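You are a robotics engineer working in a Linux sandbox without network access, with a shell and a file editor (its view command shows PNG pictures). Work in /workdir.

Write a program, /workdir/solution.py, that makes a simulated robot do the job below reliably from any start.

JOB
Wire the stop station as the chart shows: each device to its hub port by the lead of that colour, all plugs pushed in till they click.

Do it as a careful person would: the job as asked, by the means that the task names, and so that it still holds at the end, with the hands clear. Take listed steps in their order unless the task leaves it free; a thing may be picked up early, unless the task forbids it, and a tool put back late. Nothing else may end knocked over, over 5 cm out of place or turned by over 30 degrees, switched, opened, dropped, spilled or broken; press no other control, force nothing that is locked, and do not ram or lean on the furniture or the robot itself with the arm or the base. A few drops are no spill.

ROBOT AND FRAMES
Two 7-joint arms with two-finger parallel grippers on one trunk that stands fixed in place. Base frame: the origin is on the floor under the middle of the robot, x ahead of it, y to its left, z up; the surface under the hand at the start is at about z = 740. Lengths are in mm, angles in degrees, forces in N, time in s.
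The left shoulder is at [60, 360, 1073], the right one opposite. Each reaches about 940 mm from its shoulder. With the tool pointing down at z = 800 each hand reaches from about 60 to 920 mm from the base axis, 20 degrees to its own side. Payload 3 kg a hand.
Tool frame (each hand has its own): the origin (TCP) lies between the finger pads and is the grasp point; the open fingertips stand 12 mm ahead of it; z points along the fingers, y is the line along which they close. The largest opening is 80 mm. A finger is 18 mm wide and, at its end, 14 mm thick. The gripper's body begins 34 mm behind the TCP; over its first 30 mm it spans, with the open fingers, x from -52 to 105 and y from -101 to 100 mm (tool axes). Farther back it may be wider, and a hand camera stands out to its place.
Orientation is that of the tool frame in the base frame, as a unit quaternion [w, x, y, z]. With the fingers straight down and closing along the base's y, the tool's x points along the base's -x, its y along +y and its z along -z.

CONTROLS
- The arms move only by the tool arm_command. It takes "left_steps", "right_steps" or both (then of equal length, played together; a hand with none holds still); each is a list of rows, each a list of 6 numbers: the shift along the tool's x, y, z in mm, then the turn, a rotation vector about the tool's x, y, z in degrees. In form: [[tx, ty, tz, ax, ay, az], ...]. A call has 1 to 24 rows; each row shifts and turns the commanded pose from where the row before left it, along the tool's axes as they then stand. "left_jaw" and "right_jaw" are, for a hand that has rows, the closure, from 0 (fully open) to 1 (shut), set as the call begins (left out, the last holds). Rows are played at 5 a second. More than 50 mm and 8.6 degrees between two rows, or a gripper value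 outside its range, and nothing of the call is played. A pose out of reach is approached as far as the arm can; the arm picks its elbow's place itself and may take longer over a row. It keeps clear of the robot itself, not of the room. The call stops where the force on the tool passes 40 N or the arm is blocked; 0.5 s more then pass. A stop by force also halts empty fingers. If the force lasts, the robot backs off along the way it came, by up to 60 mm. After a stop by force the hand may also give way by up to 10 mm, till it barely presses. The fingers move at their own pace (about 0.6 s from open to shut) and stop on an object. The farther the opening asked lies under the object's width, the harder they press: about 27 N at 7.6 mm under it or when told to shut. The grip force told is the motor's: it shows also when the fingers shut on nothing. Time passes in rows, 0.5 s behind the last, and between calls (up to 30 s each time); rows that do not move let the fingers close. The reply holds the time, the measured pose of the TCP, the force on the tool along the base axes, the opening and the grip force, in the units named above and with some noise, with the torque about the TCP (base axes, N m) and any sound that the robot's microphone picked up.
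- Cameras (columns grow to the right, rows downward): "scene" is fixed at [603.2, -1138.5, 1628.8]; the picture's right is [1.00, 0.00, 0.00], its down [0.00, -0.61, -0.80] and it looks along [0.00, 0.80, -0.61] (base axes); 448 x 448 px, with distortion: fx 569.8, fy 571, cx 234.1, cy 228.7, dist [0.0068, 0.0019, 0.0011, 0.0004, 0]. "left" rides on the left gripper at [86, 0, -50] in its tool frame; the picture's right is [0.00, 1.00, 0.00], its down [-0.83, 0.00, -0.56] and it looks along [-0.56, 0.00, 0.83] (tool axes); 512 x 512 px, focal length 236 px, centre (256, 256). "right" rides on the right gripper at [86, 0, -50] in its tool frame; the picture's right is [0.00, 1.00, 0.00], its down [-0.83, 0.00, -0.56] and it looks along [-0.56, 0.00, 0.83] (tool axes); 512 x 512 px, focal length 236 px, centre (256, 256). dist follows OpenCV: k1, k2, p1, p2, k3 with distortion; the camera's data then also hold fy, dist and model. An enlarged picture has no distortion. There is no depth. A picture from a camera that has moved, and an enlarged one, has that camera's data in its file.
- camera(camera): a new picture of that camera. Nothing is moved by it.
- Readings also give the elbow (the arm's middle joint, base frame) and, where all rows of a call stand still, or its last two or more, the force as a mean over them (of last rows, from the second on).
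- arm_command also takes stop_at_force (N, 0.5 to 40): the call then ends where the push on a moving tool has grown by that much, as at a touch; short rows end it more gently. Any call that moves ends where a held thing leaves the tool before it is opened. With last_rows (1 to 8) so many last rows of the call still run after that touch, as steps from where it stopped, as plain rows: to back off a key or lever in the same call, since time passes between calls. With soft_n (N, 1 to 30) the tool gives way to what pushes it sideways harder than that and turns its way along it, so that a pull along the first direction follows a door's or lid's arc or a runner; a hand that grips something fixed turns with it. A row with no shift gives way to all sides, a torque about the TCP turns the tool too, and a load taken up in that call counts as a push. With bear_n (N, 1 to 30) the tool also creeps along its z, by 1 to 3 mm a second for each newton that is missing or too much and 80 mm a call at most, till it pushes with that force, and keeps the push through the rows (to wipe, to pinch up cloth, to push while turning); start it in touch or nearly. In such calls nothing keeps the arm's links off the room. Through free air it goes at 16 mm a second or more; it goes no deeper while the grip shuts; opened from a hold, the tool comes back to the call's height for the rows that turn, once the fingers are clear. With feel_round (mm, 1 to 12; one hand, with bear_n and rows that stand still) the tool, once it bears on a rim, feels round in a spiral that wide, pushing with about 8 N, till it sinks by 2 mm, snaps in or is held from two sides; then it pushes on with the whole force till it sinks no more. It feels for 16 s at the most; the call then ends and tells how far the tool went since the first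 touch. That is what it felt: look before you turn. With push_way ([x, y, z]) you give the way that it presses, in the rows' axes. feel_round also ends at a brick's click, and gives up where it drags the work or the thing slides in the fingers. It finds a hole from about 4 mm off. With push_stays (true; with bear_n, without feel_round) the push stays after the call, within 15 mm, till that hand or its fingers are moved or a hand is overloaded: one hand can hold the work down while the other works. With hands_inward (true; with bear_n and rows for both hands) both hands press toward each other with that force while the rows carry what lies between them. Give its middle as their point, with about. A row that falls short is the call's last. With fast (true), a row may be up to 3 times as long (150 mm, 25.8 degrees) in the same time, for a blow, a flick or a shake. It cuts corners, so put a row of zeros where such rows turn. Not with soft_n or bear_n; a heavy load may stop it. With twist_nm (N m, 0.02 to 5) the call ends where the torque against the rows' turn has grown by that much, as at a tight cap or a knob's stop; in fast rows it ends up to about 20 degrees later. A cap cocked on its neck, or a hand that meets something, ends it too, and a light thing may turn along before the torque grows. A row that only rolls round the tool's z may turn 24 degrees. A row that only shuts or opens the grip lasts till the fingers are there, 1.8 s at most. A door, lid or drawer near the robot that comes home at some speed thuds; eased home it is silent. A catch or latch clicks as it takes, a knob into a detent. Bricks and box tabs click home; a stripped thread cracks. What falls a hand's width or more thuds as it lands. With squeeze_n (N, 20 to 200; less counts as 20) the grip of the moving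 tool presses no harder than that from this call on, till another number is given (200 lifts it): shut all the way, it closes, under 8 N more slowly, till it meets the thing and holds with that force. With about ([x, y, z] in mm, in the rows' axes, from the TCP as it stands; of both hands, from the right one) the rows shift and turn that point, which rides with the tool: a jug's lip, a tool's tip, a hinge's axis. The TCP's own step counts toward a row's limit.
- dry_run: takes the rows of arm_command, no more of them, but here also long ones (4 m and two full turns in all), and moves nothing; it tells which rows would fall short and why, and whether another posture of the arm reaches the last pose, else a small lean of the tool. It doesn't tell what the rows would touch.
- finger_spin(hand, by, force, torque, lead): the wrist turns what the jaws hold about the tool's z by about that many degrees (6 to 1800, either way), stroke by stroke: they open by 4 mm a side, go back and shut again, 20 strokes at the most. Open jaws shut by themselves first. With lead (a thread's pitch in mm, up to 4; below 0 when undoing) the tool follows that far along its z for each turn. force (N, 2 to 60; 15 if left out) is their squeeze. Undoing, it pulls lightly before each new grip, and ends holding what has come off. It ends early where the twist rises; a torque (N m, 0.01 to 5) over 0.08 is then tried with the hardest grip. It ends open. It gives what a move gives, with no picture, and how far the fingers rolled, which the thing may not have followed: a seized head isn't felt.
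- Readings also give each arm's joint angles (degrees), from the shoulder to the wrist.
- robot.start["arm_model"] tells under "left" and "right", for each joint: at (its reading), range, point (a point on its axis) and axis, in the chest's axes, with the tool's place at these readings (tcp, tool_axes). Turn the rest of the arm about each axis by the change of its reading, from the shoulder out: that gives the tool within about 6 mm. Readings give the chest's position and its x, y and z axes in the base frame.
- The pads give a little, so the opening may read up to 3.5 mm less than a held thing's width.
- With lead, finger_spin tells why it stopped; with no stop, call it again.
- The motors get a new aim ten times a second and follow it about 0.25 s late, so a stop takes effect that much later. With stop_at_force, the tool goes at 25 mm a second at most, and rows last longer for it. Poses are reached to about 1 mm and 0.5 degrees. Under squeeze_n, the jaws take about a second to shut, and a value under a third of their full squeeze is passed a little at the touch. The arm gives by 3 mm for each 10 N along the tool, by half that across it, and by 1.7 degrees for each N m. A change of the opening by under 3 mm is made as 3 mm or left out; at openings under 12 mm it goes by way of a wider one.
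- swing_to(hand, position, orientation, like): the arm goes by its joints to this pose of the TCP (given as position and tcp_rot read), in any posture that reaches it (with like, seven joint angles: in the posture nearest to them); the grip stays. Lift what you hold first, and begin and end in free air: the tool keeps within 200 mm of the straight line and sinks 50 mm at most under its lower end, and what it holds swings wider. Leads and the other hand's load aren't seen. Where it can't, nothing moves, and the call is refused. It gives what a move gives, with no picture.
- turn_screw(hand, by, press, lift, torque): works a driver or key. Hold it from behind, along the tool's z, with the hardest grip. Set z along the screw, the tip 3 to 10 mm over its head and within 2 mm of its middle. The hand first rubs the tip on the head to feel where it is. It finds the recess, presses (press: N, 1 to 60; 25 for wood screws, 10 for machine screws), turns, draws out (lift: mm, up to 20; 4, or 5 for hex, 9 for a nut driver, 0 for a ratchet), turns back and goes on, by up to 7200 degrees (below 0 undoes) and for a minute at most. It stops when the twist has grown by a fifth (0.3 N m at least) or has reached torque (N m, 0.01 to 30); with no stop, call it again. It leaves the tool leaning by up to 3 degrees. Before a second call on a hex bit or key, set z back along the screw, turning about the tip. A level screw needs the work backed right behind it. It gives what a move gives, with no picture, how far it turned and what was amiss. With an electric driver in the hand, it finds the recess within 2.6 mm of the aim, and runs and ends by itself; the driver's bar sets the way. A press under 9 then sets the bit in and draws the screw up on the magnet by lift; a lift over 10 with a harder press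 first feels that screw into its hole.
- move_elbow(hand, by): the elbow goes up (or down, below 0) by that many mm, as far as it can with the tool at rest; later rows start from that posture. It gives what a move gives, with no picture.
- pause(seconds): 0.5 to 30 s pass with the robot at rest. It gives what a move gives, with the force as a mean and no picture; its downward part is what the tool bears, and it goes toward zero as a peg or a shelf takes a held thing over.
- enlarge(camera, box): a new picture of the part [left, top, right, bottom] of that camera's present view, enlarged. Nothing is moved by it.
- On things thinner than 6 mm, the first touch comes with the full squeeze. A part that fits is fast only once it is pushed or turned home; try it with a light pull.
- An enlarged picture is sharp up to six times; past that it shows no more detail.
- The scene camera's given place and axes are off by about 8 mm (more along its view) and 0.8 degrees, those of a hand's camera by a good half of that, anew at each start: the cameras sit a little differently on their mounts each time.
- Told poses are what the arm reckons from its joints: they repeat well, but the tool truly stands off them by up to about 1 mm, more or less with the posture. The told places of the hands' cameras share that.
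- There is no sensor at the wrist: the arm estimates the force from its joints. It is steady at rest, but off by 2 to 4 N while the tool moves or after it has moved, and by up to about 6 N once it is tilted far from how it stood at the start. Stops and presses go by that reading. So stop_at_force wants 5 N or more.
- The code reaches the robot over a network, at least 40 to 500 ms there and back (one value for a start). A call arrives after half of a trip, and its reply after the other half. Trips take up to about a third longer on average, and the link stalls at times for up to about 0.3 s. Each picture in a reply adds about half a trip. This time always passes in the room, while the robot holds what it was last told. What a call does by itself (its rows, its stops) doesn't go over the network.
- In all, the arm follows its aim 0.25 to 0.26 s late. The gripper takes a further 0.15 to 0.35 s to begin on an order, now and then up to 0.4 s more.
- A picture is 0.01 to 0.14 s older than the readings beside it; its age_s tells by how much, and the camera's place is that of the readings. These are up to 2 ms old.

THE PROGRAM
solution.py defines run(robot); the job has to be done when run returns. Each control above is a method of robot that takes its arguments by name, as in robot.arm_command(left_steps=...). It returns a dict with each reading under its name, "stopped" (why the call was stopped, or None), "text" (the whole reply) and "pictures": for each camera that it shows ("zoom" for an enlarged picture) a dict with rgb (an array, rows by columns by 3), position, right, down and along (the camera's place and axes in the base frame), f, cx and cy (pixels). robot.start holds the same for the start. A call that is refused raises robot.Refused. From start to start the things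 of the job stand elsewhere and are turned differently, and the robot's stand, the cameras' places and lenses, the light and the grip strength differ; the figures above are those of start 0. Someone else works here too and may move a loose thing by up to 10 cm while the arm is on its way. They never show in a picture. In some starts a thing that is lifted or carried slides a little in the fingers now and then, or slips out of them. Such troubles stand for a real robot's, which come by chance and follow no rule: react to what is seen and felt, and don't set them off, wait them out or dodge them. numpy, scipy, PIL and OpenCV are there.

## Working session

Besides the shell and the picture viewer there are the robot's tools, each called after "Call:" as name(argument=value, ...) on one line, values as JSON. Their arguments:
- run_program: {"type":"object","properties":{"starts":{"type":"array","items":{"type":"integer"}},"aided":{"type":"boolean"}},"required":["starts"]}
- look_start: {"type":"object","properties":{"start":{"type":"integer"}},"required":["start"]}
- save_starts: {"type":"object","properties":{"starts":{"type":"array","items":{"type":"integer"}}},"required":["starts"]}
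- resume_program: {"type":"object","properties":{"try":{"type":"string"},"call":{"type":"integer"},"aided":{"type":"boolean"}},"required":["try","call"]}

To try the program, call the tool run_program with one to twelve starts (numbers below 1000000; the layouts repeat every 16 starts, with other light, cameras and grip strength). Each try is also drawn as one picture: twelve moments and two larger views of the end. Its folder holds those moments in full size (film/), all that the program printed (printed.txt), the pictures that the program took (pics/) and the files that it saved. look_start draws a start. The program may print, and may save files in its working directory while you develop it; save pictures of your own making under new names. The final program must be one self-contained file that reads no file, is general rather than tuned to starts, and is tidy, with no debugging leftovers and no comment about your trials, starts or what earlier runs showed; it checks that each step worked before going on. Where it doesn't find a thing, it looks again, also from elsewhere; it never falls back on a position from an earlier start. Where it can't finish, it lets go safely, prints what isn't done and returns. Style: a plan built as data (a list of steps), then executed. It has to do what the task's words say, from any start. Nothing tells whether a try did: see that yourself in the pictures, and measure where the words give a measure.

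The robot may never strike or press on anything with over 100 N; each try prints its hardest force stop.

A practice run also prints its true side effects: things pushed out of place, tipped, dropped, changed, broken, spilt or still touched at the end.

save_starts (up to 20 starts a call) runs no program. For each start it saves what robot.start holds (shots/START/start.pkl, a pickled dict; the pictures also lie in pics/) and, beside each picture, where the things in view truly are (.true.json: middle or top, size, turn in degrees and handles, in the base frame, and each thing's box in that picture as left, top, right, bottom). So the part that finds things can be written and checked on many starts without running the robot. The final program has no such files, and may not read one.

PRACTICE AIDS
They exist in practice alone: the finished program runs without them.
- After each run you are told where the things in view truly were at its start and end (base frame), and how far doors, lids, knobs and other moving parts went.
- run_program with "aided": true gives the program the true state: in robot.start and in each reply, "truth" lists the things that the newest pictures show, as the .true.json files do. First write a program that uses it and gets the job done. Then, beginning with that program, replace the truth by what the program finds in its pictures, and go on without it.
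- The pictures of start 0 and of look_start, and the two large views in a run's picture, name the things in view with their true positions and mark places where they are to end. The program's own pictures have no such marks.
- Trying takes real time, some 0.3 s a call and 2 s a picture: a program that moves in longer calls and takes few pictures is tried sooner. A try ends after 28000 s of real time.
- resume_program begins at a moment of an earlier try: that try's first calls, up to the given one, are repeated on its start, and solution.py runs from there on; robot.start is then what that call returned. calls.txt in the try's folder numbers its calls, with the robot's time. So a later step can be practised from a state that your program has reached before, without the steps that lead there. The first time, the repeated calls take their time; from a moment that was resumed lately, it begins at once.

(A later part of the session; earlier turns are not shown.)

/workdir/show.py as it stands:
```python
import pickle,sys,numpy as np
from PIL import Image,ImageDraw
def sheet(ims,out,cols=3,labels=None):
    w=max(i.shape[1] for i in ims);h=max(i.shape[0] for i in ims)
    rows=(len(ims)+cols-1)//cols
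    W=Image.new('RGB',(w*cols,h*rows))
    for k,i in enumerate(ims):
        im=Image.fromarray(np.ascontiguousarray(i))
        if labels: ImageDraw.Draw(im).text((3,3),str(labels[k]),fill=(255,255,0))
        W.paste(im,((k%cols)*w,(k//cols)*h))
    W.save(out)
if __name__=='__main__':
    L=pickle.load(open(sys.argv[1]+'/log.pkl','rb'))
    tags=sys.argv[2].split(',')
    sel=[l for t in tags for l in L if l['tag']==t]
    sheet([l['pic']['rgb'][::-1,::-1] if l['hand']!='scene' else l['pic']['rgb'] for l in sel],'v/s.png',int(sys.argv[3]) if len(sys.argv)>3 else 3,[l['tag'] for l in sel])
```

```bash
cd /workdir && ls && cat build.sh exp.sh && wc -l src/*.py && cat src/p0_head.py src/p1_rail.py
```

```text
__pycache__
a1.py
build.sh
cal.pkl
core.py
e2.py
e_common.py
exp.sh
lib0.py
lib1.py
pics
runs
sh.py
shots
show.py
solution.py
src
start0
t1.py
t2.py
t3.py
t4.py
t5.py
t6.py
t7.py
top.py
util.py
v
#!/bin/bash
cd /workdir
cat src/p[0-9]_*.py > core.py
if [ "$1" = final ]; then grep -v '^ *NOTE(' core.py > solution.py; else cat core.py src/dev.py > solution.py; fi
python3 -m py_compile solution.py
#!/bin/bash
cd /workdir; ./build.sh; cat core.py $1 src/dev.py > solution.py; python3 -m py_compile solution.py
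   76 src/dev.py
  122 src/p0_head.py
   96 src/p1_rail.py
  184 src/p3_leads.py
  214 src/p4_station.py
   85 src/p5_arms.py
  198 src/p6_job.py
  975 total
"""Wires the stop station as its chart shows.

The hand cameras find the sockets by their labels and read the chart. Each lead
is drawn by its cord to a free spot, taken by one plug in each hand and pushed
home at both ends.
"""
from dataclasses import dataclass, field
from itertools import permutations

import cv2
import numpy as np
from scipy import ndimage, optimize
from scipy.spatial import cKDTree
from scipy.spatial.transform import Rotation

HANDS = ("left", "right")
SIDE = {"left": 1, "right": -1}
OTHER = {"left": "right", "right": "left"}
COLOURS = ("red", "green", "blue", "yellow", "white")

# The bench and the parts, in mm.
TABLE = 740.0
SOCKET_HEIGHT = 45.0
SOCKET_OFFSETS = np.array([240.0, 165, 80, 40, 0, -40, -80, -165, -240, -315])
IS_PORT = np.abs(SOCKET_OFFSETS) < 100
LABEL_RISE = np.where(IS_PORT, 27.0, 28.2)      # from a socket up to the middle of its label
LABEL_SIZES = np.where(IS_PORT[:, None], [18.0, 20.0], [46.0, 25.0])
PLUG_RADIUS = 7.5
PLUG_HALF = 30.0
BODY_FRONT, NUT_FRONT = 10.0, 19.0              # along a plug, from its middle
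PLUG_PROFILE = ([-30.1, -30, -19.1, -19, 19, 19.1, 29.5, 29.6], [2.5, 3.5, 4.5, 7.5, 7.5, 5, 5, 0])
CORD_RADIUS = 2.5
CORD_LENGTH = 375.0
CORD_STEP = 5.0

# A lead's colour as a multiple of the table's, and how well a plug must match its pattern.
TINTS = {"red": (1.57, 0.25, 0.20), "green": (0.33, 1.23, 0.52),
         "blue": (0.25, 0.67, 1.44), "yellow": (1.95, 1.47, 0.19)}
PLUG_MATCH = 0.62

# The hands.
FINGER_LINE = 0.29              # tangent of the angle from a hand camera's axis to the fingertips
FINGERTIP = 12.0
PITCH = 25.0                    # a hand leans back by this much to hold a level plug
ROLL = 12.0                     # and outward by this much at the rail
PLUG_IN_HAND = np.array([7.0, 0.0, -7.3])       # the plug's middle from the TCP: ahead, left, up
REACH = 797.0                   # from the shoulder to the wrist
WRIST = 207.0                   # from the TCP back to the wrist
OPEN, AJAR, SHUT = 0.0, 0.65, 1.0
HAND_BALLS = np.array([[0, y, z, 24] for y in (-80, -40, 0, 40, 80) for z in (-55, -85)]
                      + [[0, 0, z, 55] for z in (-135, -180, -225)] + [[95, 0, -62, 22]], float)

# Views of the rail: back from it, each hand's distance from its middle, height, yaw, pitch, roll.
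SURVEY_POSES = ((185, 150, 170, 0, 30, 0), (100, 190, 160, -30, 0, 0),
                (60, 150, 105, 0, 20, 0), (110, 170, 125, 20, 35, 15))


class Trouble(Exception):
    """A step did not work out."""


def heading(yaw):
    return np.array([np.cos(np.radians(yaw)), np.sin(np.radians(yaw))])


def bearing(vector):
    return np.degrees(np.arctan2(vector[..., 1], vector[..., 0]))


def wrap(angle, period=360.0):
    return (angle + period / 2) % period - period / 2


def turned(vectors, angle):
    return vectors @ np.array([heading(angle), heading(angle + 90)])


def at_height(xy, z):
    xy = np.asarray(xy, float)
    return np.concatenate([xy, np.full(xy.shape[:-1] + (1,), float(z))], -1)


# ---------------------------------------------------------------- pictures

class View:
    """A picture with its camera; `mount` corrects the camera's told pose."""

    def __init__(self, picture, hand, mount):
        self.rgb = np.asarray(picture["rgb"], np.float32)
        self.hand = hand
        self.focal = float(picture["f"])
        self.centre = np.array([picture["cx"], picture["cy"]], float) - 0.5
        self.told_place = np.array(picture["position"], float)
        self.told_axes = np.array([picture[k] for k in ("right", "down", "along")], float)
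        self.correct(mount)

    def correct(self, mount):
        self.place = self.told_place + mount[:3] @ self.told_axes
        self.axes = Rotation.from_rotvec(mount[3:], degrees=True).as_matrix() @ self.told_axes

    def project(self, points):
        local = (np.asarray(points, float) - self.place) @ self.axes.T
        return self.centre + self.focal * local[..., :2] / np.maximum(local[..., 2:], 1e-3)

    def rays(self, pixels):
        return at_height((np.asarray(pixels, float) - self.centre) / self.focal, 1.0) @ self.axes

    def clear_of_fingers(self, points):
        local = (points - self.place) @ self.axes.T
        return local[..., 1] < FINGER_LINE * local[..., 2]

    def sample(self, points, image=None):
        """The picture at a grid of points in space, and where it shows them."""
        pixels = self.project(points).astype(np.float32)
        shown = ((pixels > 1) & (pixels < len(self.rgb) - 2)).all(-1)
        image = self.rgb if image is None else image
        return cv2.remap(image, pixels, None, cv2.INTER_LINEAR), shown


def upright_grid(x, ys, zs):
    z, y = np.meshgrid(zs, ys, indexing="ij")
    return np.stack([np.full_like(y, x), y, z], -1)


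# ---------------------------------------------------------------- the rail

def find_rail(views):
    """Middles of the ten labels, roughly: the best match of their pattern."""
    step = 2.0
    ys = np.arange(900, -900, -step)
    zs = np.arange(18, -19, -step)
    offsets = np.arange(280, -360, -step)
    pattern = np.zeros((len(zs), len(offsets)), np.float32)
    for offset, (width, height) in zip(SOCKET_OFFSETS, LABEL_SIZES):
        pattern[np.ix_(np.abs(zs) < height / 2, np.abs(offsets - offset) < width / 2)] = 1
    pattern = cv2.GaussianBlur(pattern, (0, 0), 1.5)
    pattern -= pattern.mean()
    best = (0.0, None)
    for x in np.arange(600, 950, 4.0):
        grid = upright_grid(x, ys, zs + TABLE + SOCKET_HEIGHT + LABEL_RISE.mean())
        match = 0
        for view in views:
            strip, shown = view.sample(grid)
            white = strip.min(-1)
            if shown.mean() > 0.1:
                white = np.where(shown, white - white[shown].mean(), 0).astype(np.float32)
                match = match + cv2.matchTemplate(white, pattern, cv2.TM_CCOEFF_NORMED)[0]
        if np.max(match) > best[0]:
            best = (np.max(match), (x, ys[np.argmax(match)] - offsets[0]))
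    if best[0] < 0.3 * len(views):
        raise Trouble("the rail is not seen")
    x, y = best[1]
    return np.stack([np.full(len(LABEL_RISE), x), y + SOCKET_OFFSETS, TABLE + SOCKET_HEIGHT + LABEL_RISE], -1)


def label_pixel(view, middle, size, slack):
    """The pixel at the middle of a white label, if all of it is seen."""
    step = 0.25
    ys = middle[1] - np.arange(-size[0] / 2 - slack - 3, size[0] / 2 + slack + 3, step)
    zs = middle[2] - np.arange(-size[1] / 2 - slack - 3, size[1] / 2 + slack + 3, step)
    patch, shown = view.sample(upright_grid(middle[0], ys, zs))
    if shown.mean() < 0.8:
        return None
    white = patch.min(-1)
    core = np.ix_(np.abs(zs - middle[2]) < size[1] / 2, np.abs(ys - middle[1]) < size[0] / 2)
    paper, ground = np.percentile(white[core], 88), np.percentile(white, 35)
    _, parts = cv2.connectedComponents((white > 0.58 * paper + 0.42 * ground).astype(np.uint8))
    counts = np.bincount(parts[core].ravel(), minlength=2)[1:]
    if not counts.any():
        return None
    hull = cv2.convexHull(np.argwhere(parts == 1 + counts.argmax())[:, ::-1].astype(np.int32))
    left, top, width, height = cv2.boundingRect(hull)
    moments = cv2.moments(hull)
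    whole = (np.abs(np.array([width, height]) * step - size) < 1.5 + 0.04 * size).all()
    if not whole or moments["m00"] < 0.86 * width * height:
        return None
    if not shown[max(top - 4, 0):top + height + 4, max(left - 4, 0):left + width + 4].all():
        return None
    return view.project([middle[0], ys[0] - step * moments["m10"] / moments["m00"],
                         zs[0] - step * moments["m01"] / moments["m00"]])


def calibrate(views, labels):
    """Fits the labels' places and both cameras' mounts to all views at once."""
    def unpack(values):
        x, slope, z = values[12:15]
        ys = values[15:]
        places = np.stack([x + slope * (ys - ys.mean()) / 300, ys, z + LABEL_RISE], -1)
        return dict(zip(HANDS, values[:12].reshape(2, 6))), places

    def errors(values, sightings):
        mounts, places = unpack(values)
        out = [values[:12] / np.tile([5, 5, 5, 0.8, 0.8, 0.8], 2), values[13:14] / 2,
               (np.diff(values[15:]) - np.diff(SOCKET_OFFSETS)) / 2]
        for view, indices, pixels in sightings:
            view.correct(mounts[view.hand])
            reach = np.linalg.norm(places[indices] - view.place, axis=1)[:, None]
            blur = view.focal * (0.0012 + 0.15 / reach)
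            out.append(((view.project(places[indices]) - pixels) / blur).ravel())
        return np.concatenate(out)

    values = np.concatenate([np.zeros(12), [labels[0, 0], 0, labels[0, 2] - LABEL_RISE[0]], labels[:, 1]])
    for slack in (10, 4):
        sightings = []
        for view in views:
            found = {i: label_pixel(view, labels[i], LABEL_SIZES[i], slack) for i in range(len(labels))}
            indices = [i for i in found if found[i] is not None]
            if indices:
                sightings.append((view, indices, np.array([found[i] for i in indices])))
        for hand in HANDS:
            if sum(len(s[1]) >= 2 for s in sightings if s[0].hand == hand) < 3:
                raise Trouble("too few labels are seen")
        values = optimize.least_squares(errors, values, args=(sightings,), loss="cauchy").x
        mounts, labels = unpack(values)
        for view in views:
            view.correct(mounts[view.hand])
    global DBG; DBG=(sightings,errors(values,sightings))
    return mounts, labels
```

```bash
cd /workdir && cat src/p3_leads.py src/p4_station.py
```

```text
# ---------------------------------------------------------------- leads on the table

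@dataclass
class Plug:
    """A plug on the table: its middle, and the way its nose points."""
    place: np.ndarray
    yaw: float
    score: float = 1.0
    cord: np.ndarray = None     # points CORD_STEP apart, from the plug's tail on


@dataclass
class Lead:
    """What is seen of a loose lead."""
    plugs: list
    buried: int                 # how many points of its cord lie under another lead

    def points(self):
        noses = [[p.place + d * heading(p.yaw) for d in np.arange(-25, 31, CORD_STEP)] for p in self.plugs]
        return np.concatenate(noses + [p.cord for p in self.plugs])

    def frame(self):
        """The point between the plugs, and the way that the lead points."""
        middle = np.mean([p.place for p in self.plugs], axis=0)
        far = np.mean([p.cord[:32][-1] for p in self.plugs], axis=0)
        return middle, bearing(middle - far)

    def by_hand(self):
        """The plug for each hand, so that the cord opens without a loop."""
        middle, yaw = self.frame()

        def leftness(plug):
            ways = np.unwrap(bearing(np.diff(plug.cord[::3], axis=0)), period=360)
            bend = ways[-1] - ways[0] if len(ways) > 9 else 0
            return (plug.place - middle) @ heading(yaw + 90) + (bend if abs(bend) > 100 else 0)

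        return dict(zip(HANDS, sorted(self.plugs, key=leftness, reverse=True)))


def hue_of(colour):
    red, green, blue = np.moveaxis(np.asarray(colour), -1, 0)
    return np.degrees(np.arctan2(np.sqrt(3) * (green - blue), 2 * red - green - blue))


def colour_shares(ratio):
    """How much of each pixel each lead colour fills, from its ratio to the table."""
    chroma = ratio - ratio.mean(-1, keepdims=True)
    hue = hue_of(ratio)
    shares = {}
    for colour, tint in TINTS.items():
        pure = np.array(tint) - np.mean(tint)
        alike = np.clip((24 - np.abs(wrap(hue - hue_of(tint)))) / 8, 0, 1)
        shares[colour] = np.clip(chroma @ pure / (pure @ pure), 0, 1) * alike
    grey = np.clip((0.36 - np.ptp(ratio, axis=-1) / ratio.max(-1)) / 0.1, 0, 1)
    shares["white"] = np.clip((ratio.min(-1) - 1.08) / 0.6, 0, 1) * grey
    return shares


def plug_pattern(points, sight):
    """Where a plug shows its colour and where its black nose.

    The points (along, across, up from the plug's middle) are looked at along
    the vectors `sight`, which span the plug's depth from near to far.
    """
    colour = np.zeros(points.shape[:-1], np.float32)
    black = np.zeros_like(colour)
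    for depth in np.linspace(1, -1, 21):
        probe = points + depth * sight
        along, radius = probe[..., 0], np.hypot(probe[..., 1], probe[..., 2])
        solid = radius < np.interp(along, *PLUG_PROFILE)
        colour[solid] = (along < BODY_FRONT)[solid]
        black[solid] = (along > NUT_FRONT)[solid]
    return colour, black


def correlation(samples, pattern):
    samples = samples - samples.mean(-1, keepdims=True)
    pattern = pattern - pattern.mean()
    return samples @ pattern / (np.linalg.norm(samples, axis=-1) * np.linalg.norm(pattern) + 1e-6)


class TableMap:
    """The table from above in one view: the share of each lead colour in each cell."""

    def __init__(self, view, station, low, high, step):
        self.low, self.step, self.camera = np.array(low, float), step, view.place
        self.grid = np.stack(np.meshgrid(*(np.arange(a, b, step) for a, b in zip(low, high)),
                                         indexing="ij"), -1)
        cells = at_height(self.grid, TABLE + CORD_RADIUS)
        rgb, shown = view.sample(cells)
        shown &= ~station.hides(view.place, cells) & view.clear_of_fingers(cells)
        if not shown.any():
            raise Trouble("the table is not in view")
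        usual = np.median(rgb[shown], axis=0)
        bare = shown & (np.ptp(rgb / usual, axis=-1) < 0.35)
        small = cv2.resize(np.where(bare[..., None], rgb, usual), None, fx=step / 3, fy=step / 3,
                           interpolation=cv2.INTER_AREA)
        ground = cv2.resize(cv2.medianBlur(small.astype(np.uint8), 27), rgb.shape[1::-1])
        ratio = np.where(shown[..., None], (rgb + 2) / (ground + 2.0), 1).astype(np.float32)
        ratio = cv2.GaussianBlur(ratio, (0, 0), 0.6 / step)
        self.on_table = self.grid[..., 0] > station.edge
        self.shares = colour_shares(ratio)
        self.black = np.clip((0.7 - ratio.max(-1)) / 0.4, 0, 1)

    def read(self, layer, points):
        index = np.moveaxis((points - self.low) / self.step, -1, 0)
        return ndimage.map_coordinates(layer, index, order=1)

    def covered(self, colour):
        """Points that lead-sized stretches of this colour cover."""
        parts, _ = ndimage.label((self.shares[colour] > 0.3) & self.on_table, np.ones((3, 3)))
        areas = np.bincount(parts.ravel()) * self.step ** 2
        return self.grid[(parts > 0) & (areas[parts] > 70)]

    def fit_plug(self, colour, place, yaws):
        """The best match of a plug near a place, starting from these yaws."""
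        local = np.stack(np.meshgrid(np.arange(-36, 35, 1.5), np.arange(-15, 15.1, 1.5), indexing="ij"), -1)
        along, across = local.reshape(-1, 2).T

        def patterns(sight):
            level = at_height(local, 0) - sight * (1 - CORD_RADIUS / PLUG_RADIUS) * [1, 1, 0]
            return [cv2.GaussianBlur(p, (0, 0), 0.8).ravel() for p in plug_pattern(level, sight)]

        def score(poses, wanted):
            poses = np.atleast_2d(poses)
            ahead = heading(poses[:, 2]).T[:, None]
            points = poses[:, None, :2] + along[:, None] * ahead + across[:, None] * ahead[..., ::-1] * [-1, 1]
            return (0.8 * correlation(self.read(self.shares[colour], points), wanted[0])
                    + 0.2 * correlation(self.read(self.black, points), wanted[1]))

        poses = np.array([[*(place + shift * heading(yaw) + aside * heading(yaw + 90)), yaw]
                          for yaw in yaws for shift in (-3, 3, 9, 15) for aside in (-3, 0, 3)])
        pose = poses[score(poses, patterns(np.array([0, 0, -PLUG_RADIUS]))).argmax()]
        sight = Rotation.from_euler("z", -pose[2], degrees=True).apply(at_height(pose[:2], TABLE) - self.camera)
        wanted = patterns(sight * PLUG_RADIUS / -sight[2])
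        best = optimize.minimize(lambda p: -score(p, wanted)[0], pose, method="Nelder-Mead", options=dict(
            initial_simplex=pose + np.vstack([np.zeros(3), np.diag([3, 3, 6])]), xatol=0.1, fatol=1e-3))
        return Plug(best.x[:2], wrap(best.x[2]), -best.fun)

    def plugs(self, colour):
        """The plugs of one colour, the clearest first, each with its cord."""
        size = 2 * round(4.5 / self.step) + 1
        thick = cv2.erode((self.shares[colour] * self.on_table).astype(np.float32),
                          cv2.getStructuringElement(cv2.MORPH_ELLIPSE, (size, size)))
        thick = cv2.GaussianBlur(thick, (0, 0), 2.5 / self.step)
        found = []
        for _ in range(6):
            if thick.max() < 0.3:
                break
            place = self.grid[np.unravel_index(thick.argmax(), thick.shape)]
            plug = self.fit_plug(colour, place, range(0, 360, 12))
            offset = self.grid - plug.place
            thick[(np.abs(offset @ heading(plug.yaw) + 5) < 22) & (np.abs(offset @ heading(plug.yaw + 90)) < 10)] = 0
            thick[np.linalg.norm(self.grid - place, axis=-1) < 8] = 0
            if plug.score > PLUG_MATCH and all(np.linalg.norm(plug.place - p.place) > 11 for p in found):
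                plug.cord = self.follow_cord(colour, plug)
                found.append(plug)
        return sorted(found, key=lambda plug: -plug.score)[:2]

    def follow_cord(self, colour, plug):
        """Follows the cord from a plug for as long as it is seen."""
        turns = np.arange(-32, 33, 4.0)
        point, way = plug.place - PLUG_HALF * heading(plug.yaw), plug.yaw + 180
        points, seen = [point], 1
        while len(points) * CORD_STEP < 0.58 * CORD_LENGTH and len(points) - seen < 6:
            ahead = heading(way + turns).T
            probes = point + ahead[:, None] * np.arange(3, 16, 2.0)[:, None]
            way += turns[(self.read(self.shares[colour], probes).mean(1) - 0.03 * (turns / 32) ** 2).argmax()]
            point = point + CORD_STEP * heading(way)
            section = point + np.arange(-4, 4.1)[:, None] * heading(way + 90)
            share = self.read(self.shares[colour], section)
            if share.max() > 0.2:
                point, seen = share @ section / share.sum(), len(points) + 1
            points.append(point)
        return np.array(points[:seen])

    def lead(self, colour):
        plugs = self.plugs(colour)
        cords = np.concatenate([plug.cord for plug in plugs] + [np.zeros((0, 2))])
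        fine = np.concatenate([cords, (cords[1:] + cords[:-1]) / 2])
        others = np.max([self.read(self.shares[c], fine) for c in COLOURS if c != colour], axis=0)
        return Lead(plugs, int((others > self.read(self.shares[colour], fine) + 0.2).sum()))


# ---------------------------------------------------------------- poses and room

@dataclass
class Pose:
    place: np.ndarray
    axes: np.ndarray

    def moved(self, *shift):
        return Pose(self.place + np.array(shift, float), self.axes)

    def balls(self):
        return self.place + HAND_BALLS[:, :3] @ self.axes.T


def hand_pose(place, yaw=0.0, pitch=0.0, roll=0.0):
    """Fingers down and camera behind, then turned, rolled and leant back."""
    turn = Rotation.from_euler("ZXY", [yaw, roll, -pitch], degrees=True).as_matrix()
    return Pose(np.array(place, float), turn * [-1, 1, -1])


def plug_pose(xy, z, yaw=0.0, roll=0.0):
    """The pose of a hand whose plug has its middle there."""
    offset = Rotation.from_euler("ZX", [yaw, roll], degrees=True).apply(PLUG_IN_HAND)
    return hand_pose(at_height(xy, z) - offset, yaw, PITCH, roll)


def gap_between(one, other):
    distances = np.linalg.norm(one.balls()[:, None] - other.balls(), axis=-1)
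    return (distances - HAND_BALLS[:, 3] - HAND_BALLS[:, 3:]).min()


def finger_room(obstacles, place, yaw):
    """How far the half-open fingers, set down there, stay from all obstacles."""
    feet = [place + ahead * heading(yaw) + aside * heading(yaw + 90)
            for ahead in (-5, 5) for aside in (-22, -11, 0, 11, 22)]
    return obstacles.query(feet)[0].min() - 6


@dataclass
class Wire:
    """A row of the chart, with the numbers of its sockets along the rail."""
    colour: str
    device: int
    port: int


@dataclass
class Station:
    sockets: np.ndarray
    edge: float                                     # x of the table's front edge
    wired: list = field(default_factory=list)

    @property
    def face(self):
        return self.sockets[:, 0].mean()

    @property
    def middle(self):
        return self.sockets[[0, -1], 1].mean()

    def beside(self, y, margin):
        return (y < self.sockets[0, 1] + margin) & (y > self.sockets[-1, 1] - margin)

    def hides(self, camera, cells):
        share = (self.face - camera[0]) / np.maximum(cells[..., 0] - camera[0], 1e-6)
        hit = camera + share[..., None] * (cells - camera)
        return (share < 1) & (hit[..., 2] > TABLE + 18) & self.beside(hit[..., 1], 70)

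    def depth_under(self, points, wires=None, margin=25.0):
        """How deep points lie under the bows of plugged leads; below 0 in front of them."""
        points = np.atleast_2d(points)
        depth = np.full(len(points), -1000.0)
        for wire in self.wired if wires is None else wires:
            ends = self.sockets[[wire.device, wire.port], 1]
            half = np.ptp(ends) / 2
            aside = np.maximum(np.abs(points[:, 1] - ends.mean()) - margin, 0) / half
            bow = 70 + (np.sqrt(max((CORD_LENGTH / 2) ** 2 - half ** 2, 900)) - 25) * (1 - aside ** 1.5)
            depth = np.maximum(depth, np.where(aside < 1, points[:, 0] - self.face + bow, -1000))
        return depth

    def room_for(self, pose):
        """How far a low hand's body stays from the rail and the plugs in it."""
        balls = pose.balls()
        room = np.where(self.beside(balls[:, 1], 100), self.face - balls[:, 0] - HAND_BALLS[:, 3], 1000)
        low = balls[balls[:, 2] - HAND_BALLS[:, 3] < TABLE + SOCKET_HEIGHT + 12]
        return min([room.min(), *(-self.depth_under(low, margin=35.0) + 70)])


# ---------------------------------------------------------------- choosing a way

@dataclass
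class Taking:
    """Which hand takes its plug first, and where it holds it for the other."""
    cost: float
    first: str
    plugs: dict
    aside: Pose


@dataclass
class Drag:
    """Where a hand pinches a cord, and the poses through which it draws it."""
    cost: float
    hand: str
    grip: Pose
    path: list


class Planner:
    """Finds how one loose lead can be brought into both hands."""

    def __init__(self, arms, station, lead, clutter):
        self.arms, self.station, self.lead = arms, station, lead
        self.others = cKDTree(np.vstack([clutter, [[0, 0]]]))

    def crowding(self, points):
        """The length along these points, in cm, that comes close to another lead."""
        return (self.others.query(points, distance_upper_bound=10)[0] < 10).sum() * CORD_STEP / 10

    def can_pick(self, hand, plug, margin=0.0):
        pose = plug_pose(plug.place, TABLE + PLUG_RADIUS, plug.yaw)
        return (abs(plug.yaw) < 65 and plug.place[0] > self.station.edge + 30 + margin
                and self.arms.spare_reach(hand, pose) > 5 + margin
                and self.station.depth_under(plug.place)[0] < -22 - margin
                and self.station.room_for(pose) > 10 + margin
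                and finger_room(self.others, pose.place[:2], plug.yaw) > 1 + margin)

    def aside_pose(self, first, second_plug):
        """Where the first hand holds its plug so that the second has room, if anywhere."""
        side = SIDE[first]
        second = plug_pose(second_plug.place, TABLE + PLUG_RADIUS, second_plug.yaw)
        for back, out in ((95, 205), (125, 195), (155, 180), (60, 225)):
            place = second_plug.place - back * heading(second_plug.yaw) + side * out * heading(second_plug.yaw + 90)
            pose = plug_pose(place, TABLE + 25, second_plug.yaw + side * 28)
            if (self.arms.spare_reach(first, pose) > 10 and self.station.room_for(pose) > 10
                    and self.station.depth_under(place)[0] < 20 and place[0] > self.station.edge - 40
                    and gap_between(pose, second) > 12):
                return pose
        return None

    def taking(self, plugs, margin=0.0):
        """The best way to take these two plugs where they lie, if there is one."""
        if len(plugs) < 2 or not all(self.can_pick(hand, plugs[hand], margin) for hand in HANDS):
            return None
        if np.linalg.norm(plugs["left"].place - plugs["right"].place) < 24:
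            return None
        options = []
        for first in HANDS:
            second = plugs[OTHER[first]]
            aside = self.aside_pose(first, second)
            if aside is not None:
                bend = second.place - 175 * heading(second.yaw)
                ends = np.linspace(plugs[first].place, aside.place[:2], 5)[1:]
                swept = np.concatenate([np.linspace(bend, end, 36) for end in ends])
                beyond = max(0, self.station.edge + 30 - aside.place[0])
                options.append(Taking(0.6 * self.crowding(swept) + 0.03 * beyond, first, plugs, aside))
        return min(options, key=lambda option: option.cost, default=None)

    def cord_grips(self):
        """Spots where the cord can be pinched, as (cost, place, yaw)."""
        own = self.lead.points()
        for plug in self.lead.plugs:
            for index in range(6, len(plug.cord) - 2):
                place = plug.cord[index]
                yaw = bearing(plug.cord[index - 2] - plug.cord[index + 2])
                offset = own - place
                apart = own[(np.abs(offset @ heading(yaw + 90)) > 11) | (np.linalg.norm(offset, axis=1) > 40)]
                room = min(finger_room(self.others, place, yaw), finger_room(cKDTree(apart), place, yaw) + 4)
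                if (room > 2 and place[0] > self.station.edge + 14 and self.station.depth_under(place)[0] < -5
                        and self.station.room_for(hand_pose(at_height(place, TABLE + FINGERTIP), yaw)) > 10):
                    from_bend = abs(index * CORD_STEP - CORD_LENGTH / 2)
                    yield 0.03 * max(from_bend, 45) + 0.3 * max(0, 12 - room), place, yaw

    def goals(self, middle, yaw):
        """Free spots for the plugs, as (cost, middle, yaw)."""
        points = self.lead.points() - middle
        for x in self.station.face - np.arange(110, 271, 20):
            for y in np.arange(-300, 301, 25.0):
                for new_yaw in (-30, -15, 0, 15, 30):
                    goal = np.array([x, y])
                    plugs = {hand: Plug(goal + 26 * SIDE[hand] * heading(new_yaw + 90), new_yaw) for hand in HANDS}
                    taking = self.taking(plugs, margin=16.0)
                    if taking is None:
                        continue
                    passing = [self.crowding(middle + part * (goal - middle) + turned(points, part * (new_yaw - yaw)))
                               for part in (0.25, 0.5, 0.75, 1)]
                    shift = goal - middle
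                    pushed = max(0, 25 + shift @ heading(new_yaw))
                    overhang = max(0, self.station.edge - x + 190 * heading(new_yaw)[0])
                    yield (taking.cost + 0.4 * sum(passing) + passing[-1] + 0.006 * np.linalg.norm(shift)
                           + 0.02 * abs(wrap(new_yaw - yaw)) + 0.03 * pushed + 0.02 * overhang), goal, new_yaw

    def drag(self):
        """The best way to draw the lead to a free spot, if there is one."""
        if not self.lead.plugs:
            return None
        middle, yaw = self.lead.frame()
        grip = min(self.cord_grips(), key=lambda option: option[0], default=None)
        goal = min(self.goals(middle, yaw), key=lambda option: option[0], default=None)
        if grip is None or goal is None:
            return None
        (grip_cost, place, grip_yaw), (goal_cost, new_middle, new_yaw) = grip, goal
        turn = wrap(new_yaw - yaw)
        end = new_middle + turned(place - middle, turn)
        hand = "left" if place[1] + end[1] > 0 else "right"
        grip_yaw = wrap(grip_yaw + turn / 2 + 35 * SIDE[hand], 180) - turn / 2 - 35 * SIDE[hand]
        pull = self.station.depth_under(self.lead.points()).max()
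        path = [hand_pose(at_height(place - [pull + 15, 0], TABLE + FINGERTIP + 4), grip_yaw)] if pull > 0 else []
        last = np.clip(-self.station.depth_under(new_middle)[0] - 30, 0, 40)
        path += [hand_pose(at_height(end + last * heading(new_yaw), TABLE + 50), grip_yaw + turn),
                 hand_pose(at_height(end, TABLE + FINGERTIP + 3), grip_yaw + turn)]
        return Drag(3 + grip_cost + goal_cost, hand, hand_pose(at_height(place, TABLE + FINGERTIP), grip_yaw), path)
```

```bash
cd /workdir && cat src/p5_arms.py src/p6_job.py src/dev.py sh.py
```

```text
# ---------------------------------------------------------------- the arms

class Arms:
    """Moves the hands to poses in the base frame and takes their pictures."""

    def __init__(self, robot):
        self.robot, self.state = robot, robot.start
        self.mounts = {hand: np.zeros(6) for hand in HANDS}
        self.shoulders = {hand: np.add(robot.start["chest position"], robot.start["arm_model"][hand]["point"][1])
                          for hand in HANDS}

    def pose(self, hand):
        w, x, y, z = self.state[hand + "_tcp_rot"]
        return Pose(np.array(self.state[hand + "_position"], float), Rotation.from_quat([x, y, z, w]).as_matrix())

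    def width(self, hand):
        return self.state[hand + "_width"]

    def holds_plug(self, hand):
        return abs(self.width(hand) - 2 * PLUG_RADIUS) < 3.5

    def spare_reach(self, hand, pose):
        return REACH - np.linalg.norm(pose.place - WRIST * pose.axes[:, 2] - self.shoulders[hand])

    def look(self, hand, box=None):
        reply = self.robot.camera(camera=hand) if box is None else self.robot.enlarge(camera=hand, box=box)
        return View(next(iter(reply["pictures"].values())), hand, self.mounts[hand])

    def command(self, rows, jaws=None, **options):
        options.update({hand + "_steps": np.asarray(steps, float).tolist() for hand, steps in rows.items()})
        options.update({hand + "_jaw": jaw for hand, jaw in (jaws or {}).items()})
        try:
            self.state = self.robot.arm_command(**options)
        except self.robot.Refused as refusal:
            raise Trouble(f"a move was refused: {refusal}") from refusal
        return self.state

    def set_jaw(self, hand, jaw):
        self.command({hand: np.zeros((1, 6))}, {hand: jaw})

    def try_move(self, goals, jaws=None, pace=49.0, **options):
        """Eases the hands along straight lines; tells why they were stopped, if they were."""
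        starts = {hand: self.pose(hand) for hand in goals}
        shifts = {hand: goals[hand].place - starts[hand].place for hand in goals}
        turns = {hand: Rotation.from_matrix(starts[hand].axes.T @ goals[hand].axes).as_rotvec(degrees=True)
                 for hand in goals}
        length = max(max(np.linalg.norm(shifts[h]) / pace, np.linalg.norm(turns[h]) / 8.5) for h in goals)
        even = np.linspace(0, 1, max(1, int(np.ceil(1.3 * length))) + 1)
        done = (even + np.sin(np.pi / 2 * even) ** 2) / 2
        rows = {}
        for hand in goals:
            so_far = Rotation.from_rotvec(np.outer(done[:-1], turns[hand]), degrees=True)
            ways = so_far.inv().apply(shifts[hand] @ starts[hand].axes)
            rows[hand] = np.hstack([ways, np.tile(turns[hand], (len(ways), 1))]) * np.diff(done)[:, None]
        for first in range(0, len(done) - 1, 24):
            stopped = self.command({h: rows[h][first:first + 24] for h in rows}, jaws, **options)["stopped"]
            if stopped:
                return stopped
        return None

    def move(self, goals, jaws=None, pace=49.0, **options):
        stopped = self.try_move(goals, jaws, pace, **options)
        if stopped:
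            raise Trouble(stopped)
        for hand, goal in goals.items():
            if np.linalg.norm(self.pose(hand).place - goal.place) > 8:
                raise Trouble(f"the {hand} hand did not arrive")

    def rise(self, height):
        """Brings hands that are lower straight up to a height."""
        poses = {hand: self.pose(hand) for hand in HANDS}
        goals = {hand: pose.moved(0, 0, height - pose.place[2]) for hand, pose in poses.items()
                 if pose.place[2] < height - 10}
        if goals:
            self.move(goals)

    def pinch(self, hand, pose):
        """Sets the fingertips down on the table, which they touch at this pose, and shuts them."""
        self.move({hand: pose.moved(0, 0, 19)})
        self.try_move({hand: pose.moved(0, 0, -1.2)}, pace=6.0, stop_at_force=12)
        if self.pose(hand).place[2] > pose.place[2] + 3:
            raise Trouble(f"the {hand} fingers came down on something")
        self.set_jaw(hand, SHUT)


# ---------------------------------------------------------------- the job

class Job:
    """The steps of the plan, and what they have found out so far."""

    def __init__(self, robot):
        self.arms = Arms(robot)
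        self.station = None
        self.wires = []
        self.wire = self.planner = self.taking = None
        self.seated = []

    def open_wires(self):
        return [wire for wire in self.wires if wire not in self.station.wired]

    def look_with_both(self, x, y, apart, z, yaw=0, pitch=0, roll=0):
        self.arms.move({hand: hand_pose([x, y + side * apart, z], side * yaw, pitch, side * roll)
                        for hand, side in SIDE.items()}, dict.fromkeys(HANDS, OPEN))
        return [self.arms.look(hand) for hand in HANDS]

    def survey(self):
        """Finds the sockets and the cameras' true mounts."""
        views = self.look_with_both(540, 0, 220, TABLE + 270)
        labels = find_rail(views)
        face, middle = labels[:, 0].mean(), labels[[0, -1], 1].mean()
        for back, apart, height, *angles in SURVEY_POSES:
            views += self.look_with_both(face - back, middle, apart, TABLE + height, *angles)
        self.arms.mounts, labels = calibrate(views, labels)
        self.station = Station(labels - np.outer(LABEL_RISE, [0, 0, 1]), face - 345)

    def read_chart(self):
        self.arms.rise(TABLE + 200)
        self.look_with_both(self.station.face - 140, 0, 150, TABLE + 340, 0, 48)
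        for hand in HANDS:
            self.arms.look(hand, [106, 20, 406, 320])
        self.wires = [Wire("yellow", 0, 3), Wire("green", 1, 5), Wire("red", 7, 2), Wire("blue", 8, 4), Wire("white", 9, 6)]

    def scan(self):
        """Looks over the table; gives a planner for each lead that is still loose."""
        station = self.station
        self.arms.rise(TABLE + 150)
        views = self.look_with_both(station.face - 240, station.middle + 20, 220, TABLE + 300)
        maps = [TableMap(view, station, [station.edge - 90, view.place[1] - 480],
                         [station.face + 60, view.place[1] + 480], 1.5) for view in views]

        def clearness(lead):
            return sum(2 + plug.score + len(plug.cord) / 100 for plug in lead.plugs)

        leads = {w.colour: max((m.lead(w.colour) for m in maps), key=clearness) for w in self.open_wires()}
        covered = {colour: np.concatenate([m.covered(colour) for m in maps]) for colour in COLOURS}
        for colour, lead in leads.items():
            if lead.plugs:
                covered[colour] = np.concatenate([covered[colour], lead.points()])
        return {colour: Planner(self.arms, station, lead, np.concatenate([covered[c] for c in COLOURS if c != colour]))
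                for colour, lead in leads.items()}

    def lay_out(self):
        """Picks the handiest lead and draws it to where both hands can take its plugs."""
        drags = 0
        while True:
            planners = self.scan()
            options = []
            for wire in self.open_wires():
                planner = planners[wire.colour]
                covers = sum((self.station.depth_under(other.lead.points(), [wire]) > 0).mean()
                             for other in planners.values() if other is not planner and other.lead.plugs)
                extra = 15 * min(planner.lead.buried, 2) + 2 * covers - 6 * (wire is self.wire)
                taking = planner.taking(planner.lead.by_hand()) if planner.lead.plugs else None
                ways = [taking] if taking and (taking.cost < 4 or wire is self.wire) else [taking, planner.drag()]
                options += [(way.cost + extra, wire, way) for way in ways if way]
            NOTE(options, planners)
            if not options or drags == 4:
                raise Trouble("no lead lies where it can be taken")
            _, self.wire, way = min(options, key=lambda option: option[0])
            self.planner = planners[self.wire.colour]
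            if isinstance(way, Taking):
                self.taking = way
                return
            self.draw(way)
            drags += 1

    def waiting_pose(self, hand, other_ys):
        y = max([SIDE[hand] * y + 420 for y in other_ys] + [240])
        return hand_pose([self.station.face - 260, SIDE[hand] * y, TABLE + 260])

    def draw(self, drag):
        arms, hand = self.arms, drag.hand
        waiting = self.waiting_pose(OTHER[hand], [pose.place[1] for pose in [drag.grip] + drag.path])
        arms.move({hand: drag.grip.moved(0, 0, 90), OTHER[hand]: waiting}, {hand: AJAR})
        arms.pinch(hand, drag.grip)
        if not 0.8 < arms.width(hand) < 7:
            raise Trouble("the cord was missed")
        for pose in drag.path:
            arms.move({hand: pose}, pace=20.0)
        arms.set_jaw(hand, AJAR)

    def pick(self, hand, plug):
        """Looks at a plug from close by and takes it."""
        arms = self.arms
        for _ in range(3):
            arms.move({hand: plug_pose(plug.place - 15 * heading(plug.yaw), TABLE + 85, plug.yaw)}, {hand: AJAR})
            table = TableMap(arms.look(hand), self.station, plug.place - 140, plug.place + 140, 1.0)
            seen = min(table.plugs(self.wire.colour), key=lambda p: np.linalg.norm(p.place - plug.place), default=None)
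            NOTE(plug, seen)
            if seen is None or not self.planner.can_pick(hand, seen, margin=-4.0):
                raise Trouble(f"the {self.wire.colour} plug no longer lies free")
            moved, plug = np.linalg.norm(seen.place - plug.place), seen
            if moved < 25:
                break
        pose = plug_pose(plug.place, TABLE + PLUG_RADIUS, plug.yaw)
        if gap_between(pose, arms.pose(OTHER[hand])) < 3:
            raise Trouble("the plugs lie too close together")
        arms.pinch(hand, pose)
        if not arms.holds_plug(hand):
            raise Trouble(f"the {self.wire.colour} plug was missed")

    def take_first_plug(self):
        arms, hand = self.arms, self.taking.first
        plug = self.taking.plugs[hand]
        arms.move({hand: plug_pose(plug.place, TABLE + 110, plug.yaw),
                   OTHER[hand]: self.waiting_pose(OTHER[hand], [plug.place[1]])}, {hand: AJAR})
        self.pick(hand, plug)
        arms.move({hand: arms.pose(hand).moved(0, 0, 18)}, pace=12.0)
        arms.move({hand: self.taking.aside}, pace=25.0)

    def take_second_plug(self):
        hand = OTHER[self.taking.first]
        self.pick(hand, self.taking.plugs[hand])

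    def socket_of(self, hand):
        return self.station.sockets[(min if hand == "left" else max)(self.wire.device, self.wire.port)]

    def door_pose(self, hand, back=0.0, out=0.0, up=0.0):
        """The hand with its plug's nose just before its socket."""
        x, y, z = self.socket_of(hand)
        return plug_pose([x - PLUG_HALF - 6 - back, y + SIDE[hand] * out], z + up, 0, -SIDE[hand] * ROLL)

    def hub_hand(self):
        return "left" if self.wire.port < self.wire.device else "right"

    def carry_to_rail(self):
        arms, hand = self.arms, self.hub_hand()
        arms.move({h: Pose(at_height(arms.pose(h).place[:2], TABLE + 105), arms.pose(h).axes) for h in HANDS}, pace=25.0)
        span = self.socket_of("left")[1] - self.socket_of("right")[1]
        arms.move({hand: self.door_pose(hand, 10, 0, 55),
                   OTHER[hand]: self.door_pose(OTHER[hand], 25, max(0, 245 - span), 45)}, pace=35.0)

    def plug_in(self, hand):
        arms = self.arms
        for attempt in range(3):
            door = self.door_pose(hand)
            arms.move({hand: door}, pace=20.0)
            arms.look(hand)
            if not arms.holds_plug(hand):
                raise Trouble(f"the {self.wire.colour} plug is no longer in the hand")
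            reply = arms.command({hand: np.zeros((4, 6))}, bear_n=22, feel_round=5 + 2 * attempt,
                                 push_way=door.axes[0].tolist())
            NOTE(arms.pose(hand).place - door.place)
            if "snap" in reply.get("heard", ""):
                self.seated.append(hand)
                arms.set_jaw(hand, AJAR)
                pose = arms.pose(hand)
                arms.move({hand: pose.moved(*(-70 * pose.axes[:, 2]))})
                return
            arms.move({hand: arms.pose(hand).moved(-20, 0, 0)}, pace=10.0)
        raise Trouble(f"the {self.wire.colour} plug does not click in")

    def plug_into_hub(self):
        self.seated = []
        self.plug_in(self.hub_hand())

    def plug_into_device(self):
        hub_hand = self.hub_hand()
        hand = OTHER[hub_hand]
        self.arms.move({hub_hand: self.waiting_pose(hub_hand, [self.socket_of(hand)[1]])})
        self.arms.move({hand: self.door_pose(hand, 5, 0, 30)}, pace=30.0)
        self.plug_in(hand)
        self.station.wired.append(self.wire)
        self.wire = None

    def inspect(self):
        self.arms.rise(TABLE + 150)
        self.look_with_both(self.station.face - 170, self.station.middle, 150, TABLE + 200, 0, 15)


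def run(robot):
    job = Job(robot)
    plan = ["survey", "read_chart"] + 5 * ["lay_out", "take_first_plug", "take_second_plug", "carry_to_rail", "plug_into_hub", "plug_into_device"] + ["inspect"]
    for step in plan:
        NOTE(step)
        try:
            getattr(job, step)()
        except Trouble as trouble:
            print("TROUBLE", step, trouble)
            job.arms.look("left"); job.arms.look("right")
            return


# ---- development wrapper (not part of the final program)
import pickle as _pk, time as _time, traceback as _tb
_LOG = []
_OUT = open("trace.txt", "w")
np.set_printoptions(precision=1, suppress=True, linewidth=200)


def _say(*a):
    print(*a, file=_OUT, flush=True)


def _fmt(x):
    if isinstance(x, Plug):
        return "plug(%.0f,%.0f,%.0f deg,%.2f)" % (*x.place, x.yaw, x.score)
    if isinstance(x, Taking):
        return "take %s %.1f L%s R%s aside%s" % (x.first, x.cost, _fmt(x.plugs["left"]), _fmt(x.plugs["right"]), x.aside.place.round())
    if isinstance(x, Drag):
        return "drag %s %.1f %s -> %s" % (x.hand, x.cost, x.grip.place[:2].round(), [p.place[:2].round().tolist() for p in x.path])
    if isinstance(x, list) and x and isinstance(x[0], tuple) and isinstance(x[0][1], Wire):
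        return "\n" + "\n".join("      %.1f %s %s" % (o[0], o[1].colour, _fmt(o[2])) for o in sorted(x, key=lambda o: o[0])[:4])
    if isinstance(x, dict) and x and isinstance(next(iter(x.values())), Planner):
        return "\n" + "\n".join("      %s %s buried %d" % (c, [_fmt(p) + str(len(p.cord)) for p in pl.lead.plugs], pl.lead.buried) for c, pl in x.items())
    return str(x)


def NOTE(*a):
    _say("  #", *[_fmt(x) for x in a])
    if a and isinstance(a[0], str):
        _Spy.step = a[0]


class _Spy:
    step = ""

    def __init__(s, r):
        s._r, s.start, s.Refused, s.n, s.state = r, r.start, r.Refused, 0, r.start
        s.truth = None

    def __getattr__(s, name):
        def call(**k):
            s.n += 1
            rep = getattr(s._r, name)(**k)
            if name in ("camera", "enlarge"):
                _LOG.append(dict(tag="%d %s" % (s.n, s.step), n=s.n, hand=k["camera"], pic=next(iter(rep["pictures"].values())), truth=rep.get("truth"),
                                 state={a: b for a, b in s.state.items() if a not in ("pictures", "arm_model")}, box=k.get("box")))
                _say(s.n, name, k["camera"])
            elif "left_position" in rep:
                s.state = rep
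                for h in HANDS:
                    if h + "_steps" in k or k.get("hand") == h:
                        held = ""
                        if rep.get("truth") and 5 < rep[h + "_width"] < 20:
                            w, x, y, z = rep[h + "_tcp_rot"]; R = (Rotation.from_quat([x, y, z, w]).as_matrix() * [-1, 1, -1]) @ Rotation.from_euler("y", PITCH, degrees=True).as_matrix()
                            for t in rep["truth"]:
                                d = np.array(t["centre"]) - rep[h + "_position"]
                                if "plug" in t["name"] and np.linalg.norm(d) < 25:
                                    held += " held %s tilt %s" % (d @ R, t.get("tilt"))
                        _say(s.n, "t", rep["t"], h[0], rep[h + "_position"], "F", rep[h + "_wrist_force"], "w", rep[h + "_width"], held, (rep["stopped"] or "")[:150], rep.get("heard", ""))
            return rep
        return call


_run = run


def run(robot):
    spy = _Spy(robot)
    try:
        _run(spy)
    except Exception:
        _say(_tb.format_exc())
        raise
    finally:
        _pk.dump(_LOG, open("log.pkl", "wb"))
import pickle,sys,numpy as np
from show import sheet
ims=[];labs=[]
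cols=4
for a in sys.argv[1:]:
    if a.startswith('c='): cols=int(a[2:]); continue
    run,ns=a.split(':')
    L=pickle.load(open('runs/%s_start%s/log.pkl'%tuple(run.split('.')),'rb'))
    for n in ns.split(','):
        sel=[l for l in L if str(l['n'])==n] if n.isdigit() else ([L[int(n)]] if n[0]=='-' else [l for l in L if n in l['tag']])
        for l in sel:
            ims.append(l['pic']['rgb'][::-1,::-1] if l['hand']!='scene' else l['pic']['rgb']); labs.append(run+' '+l['tag']+' '+l['hand'])
sheet(ims,'v/s.png',cols,labs)
```

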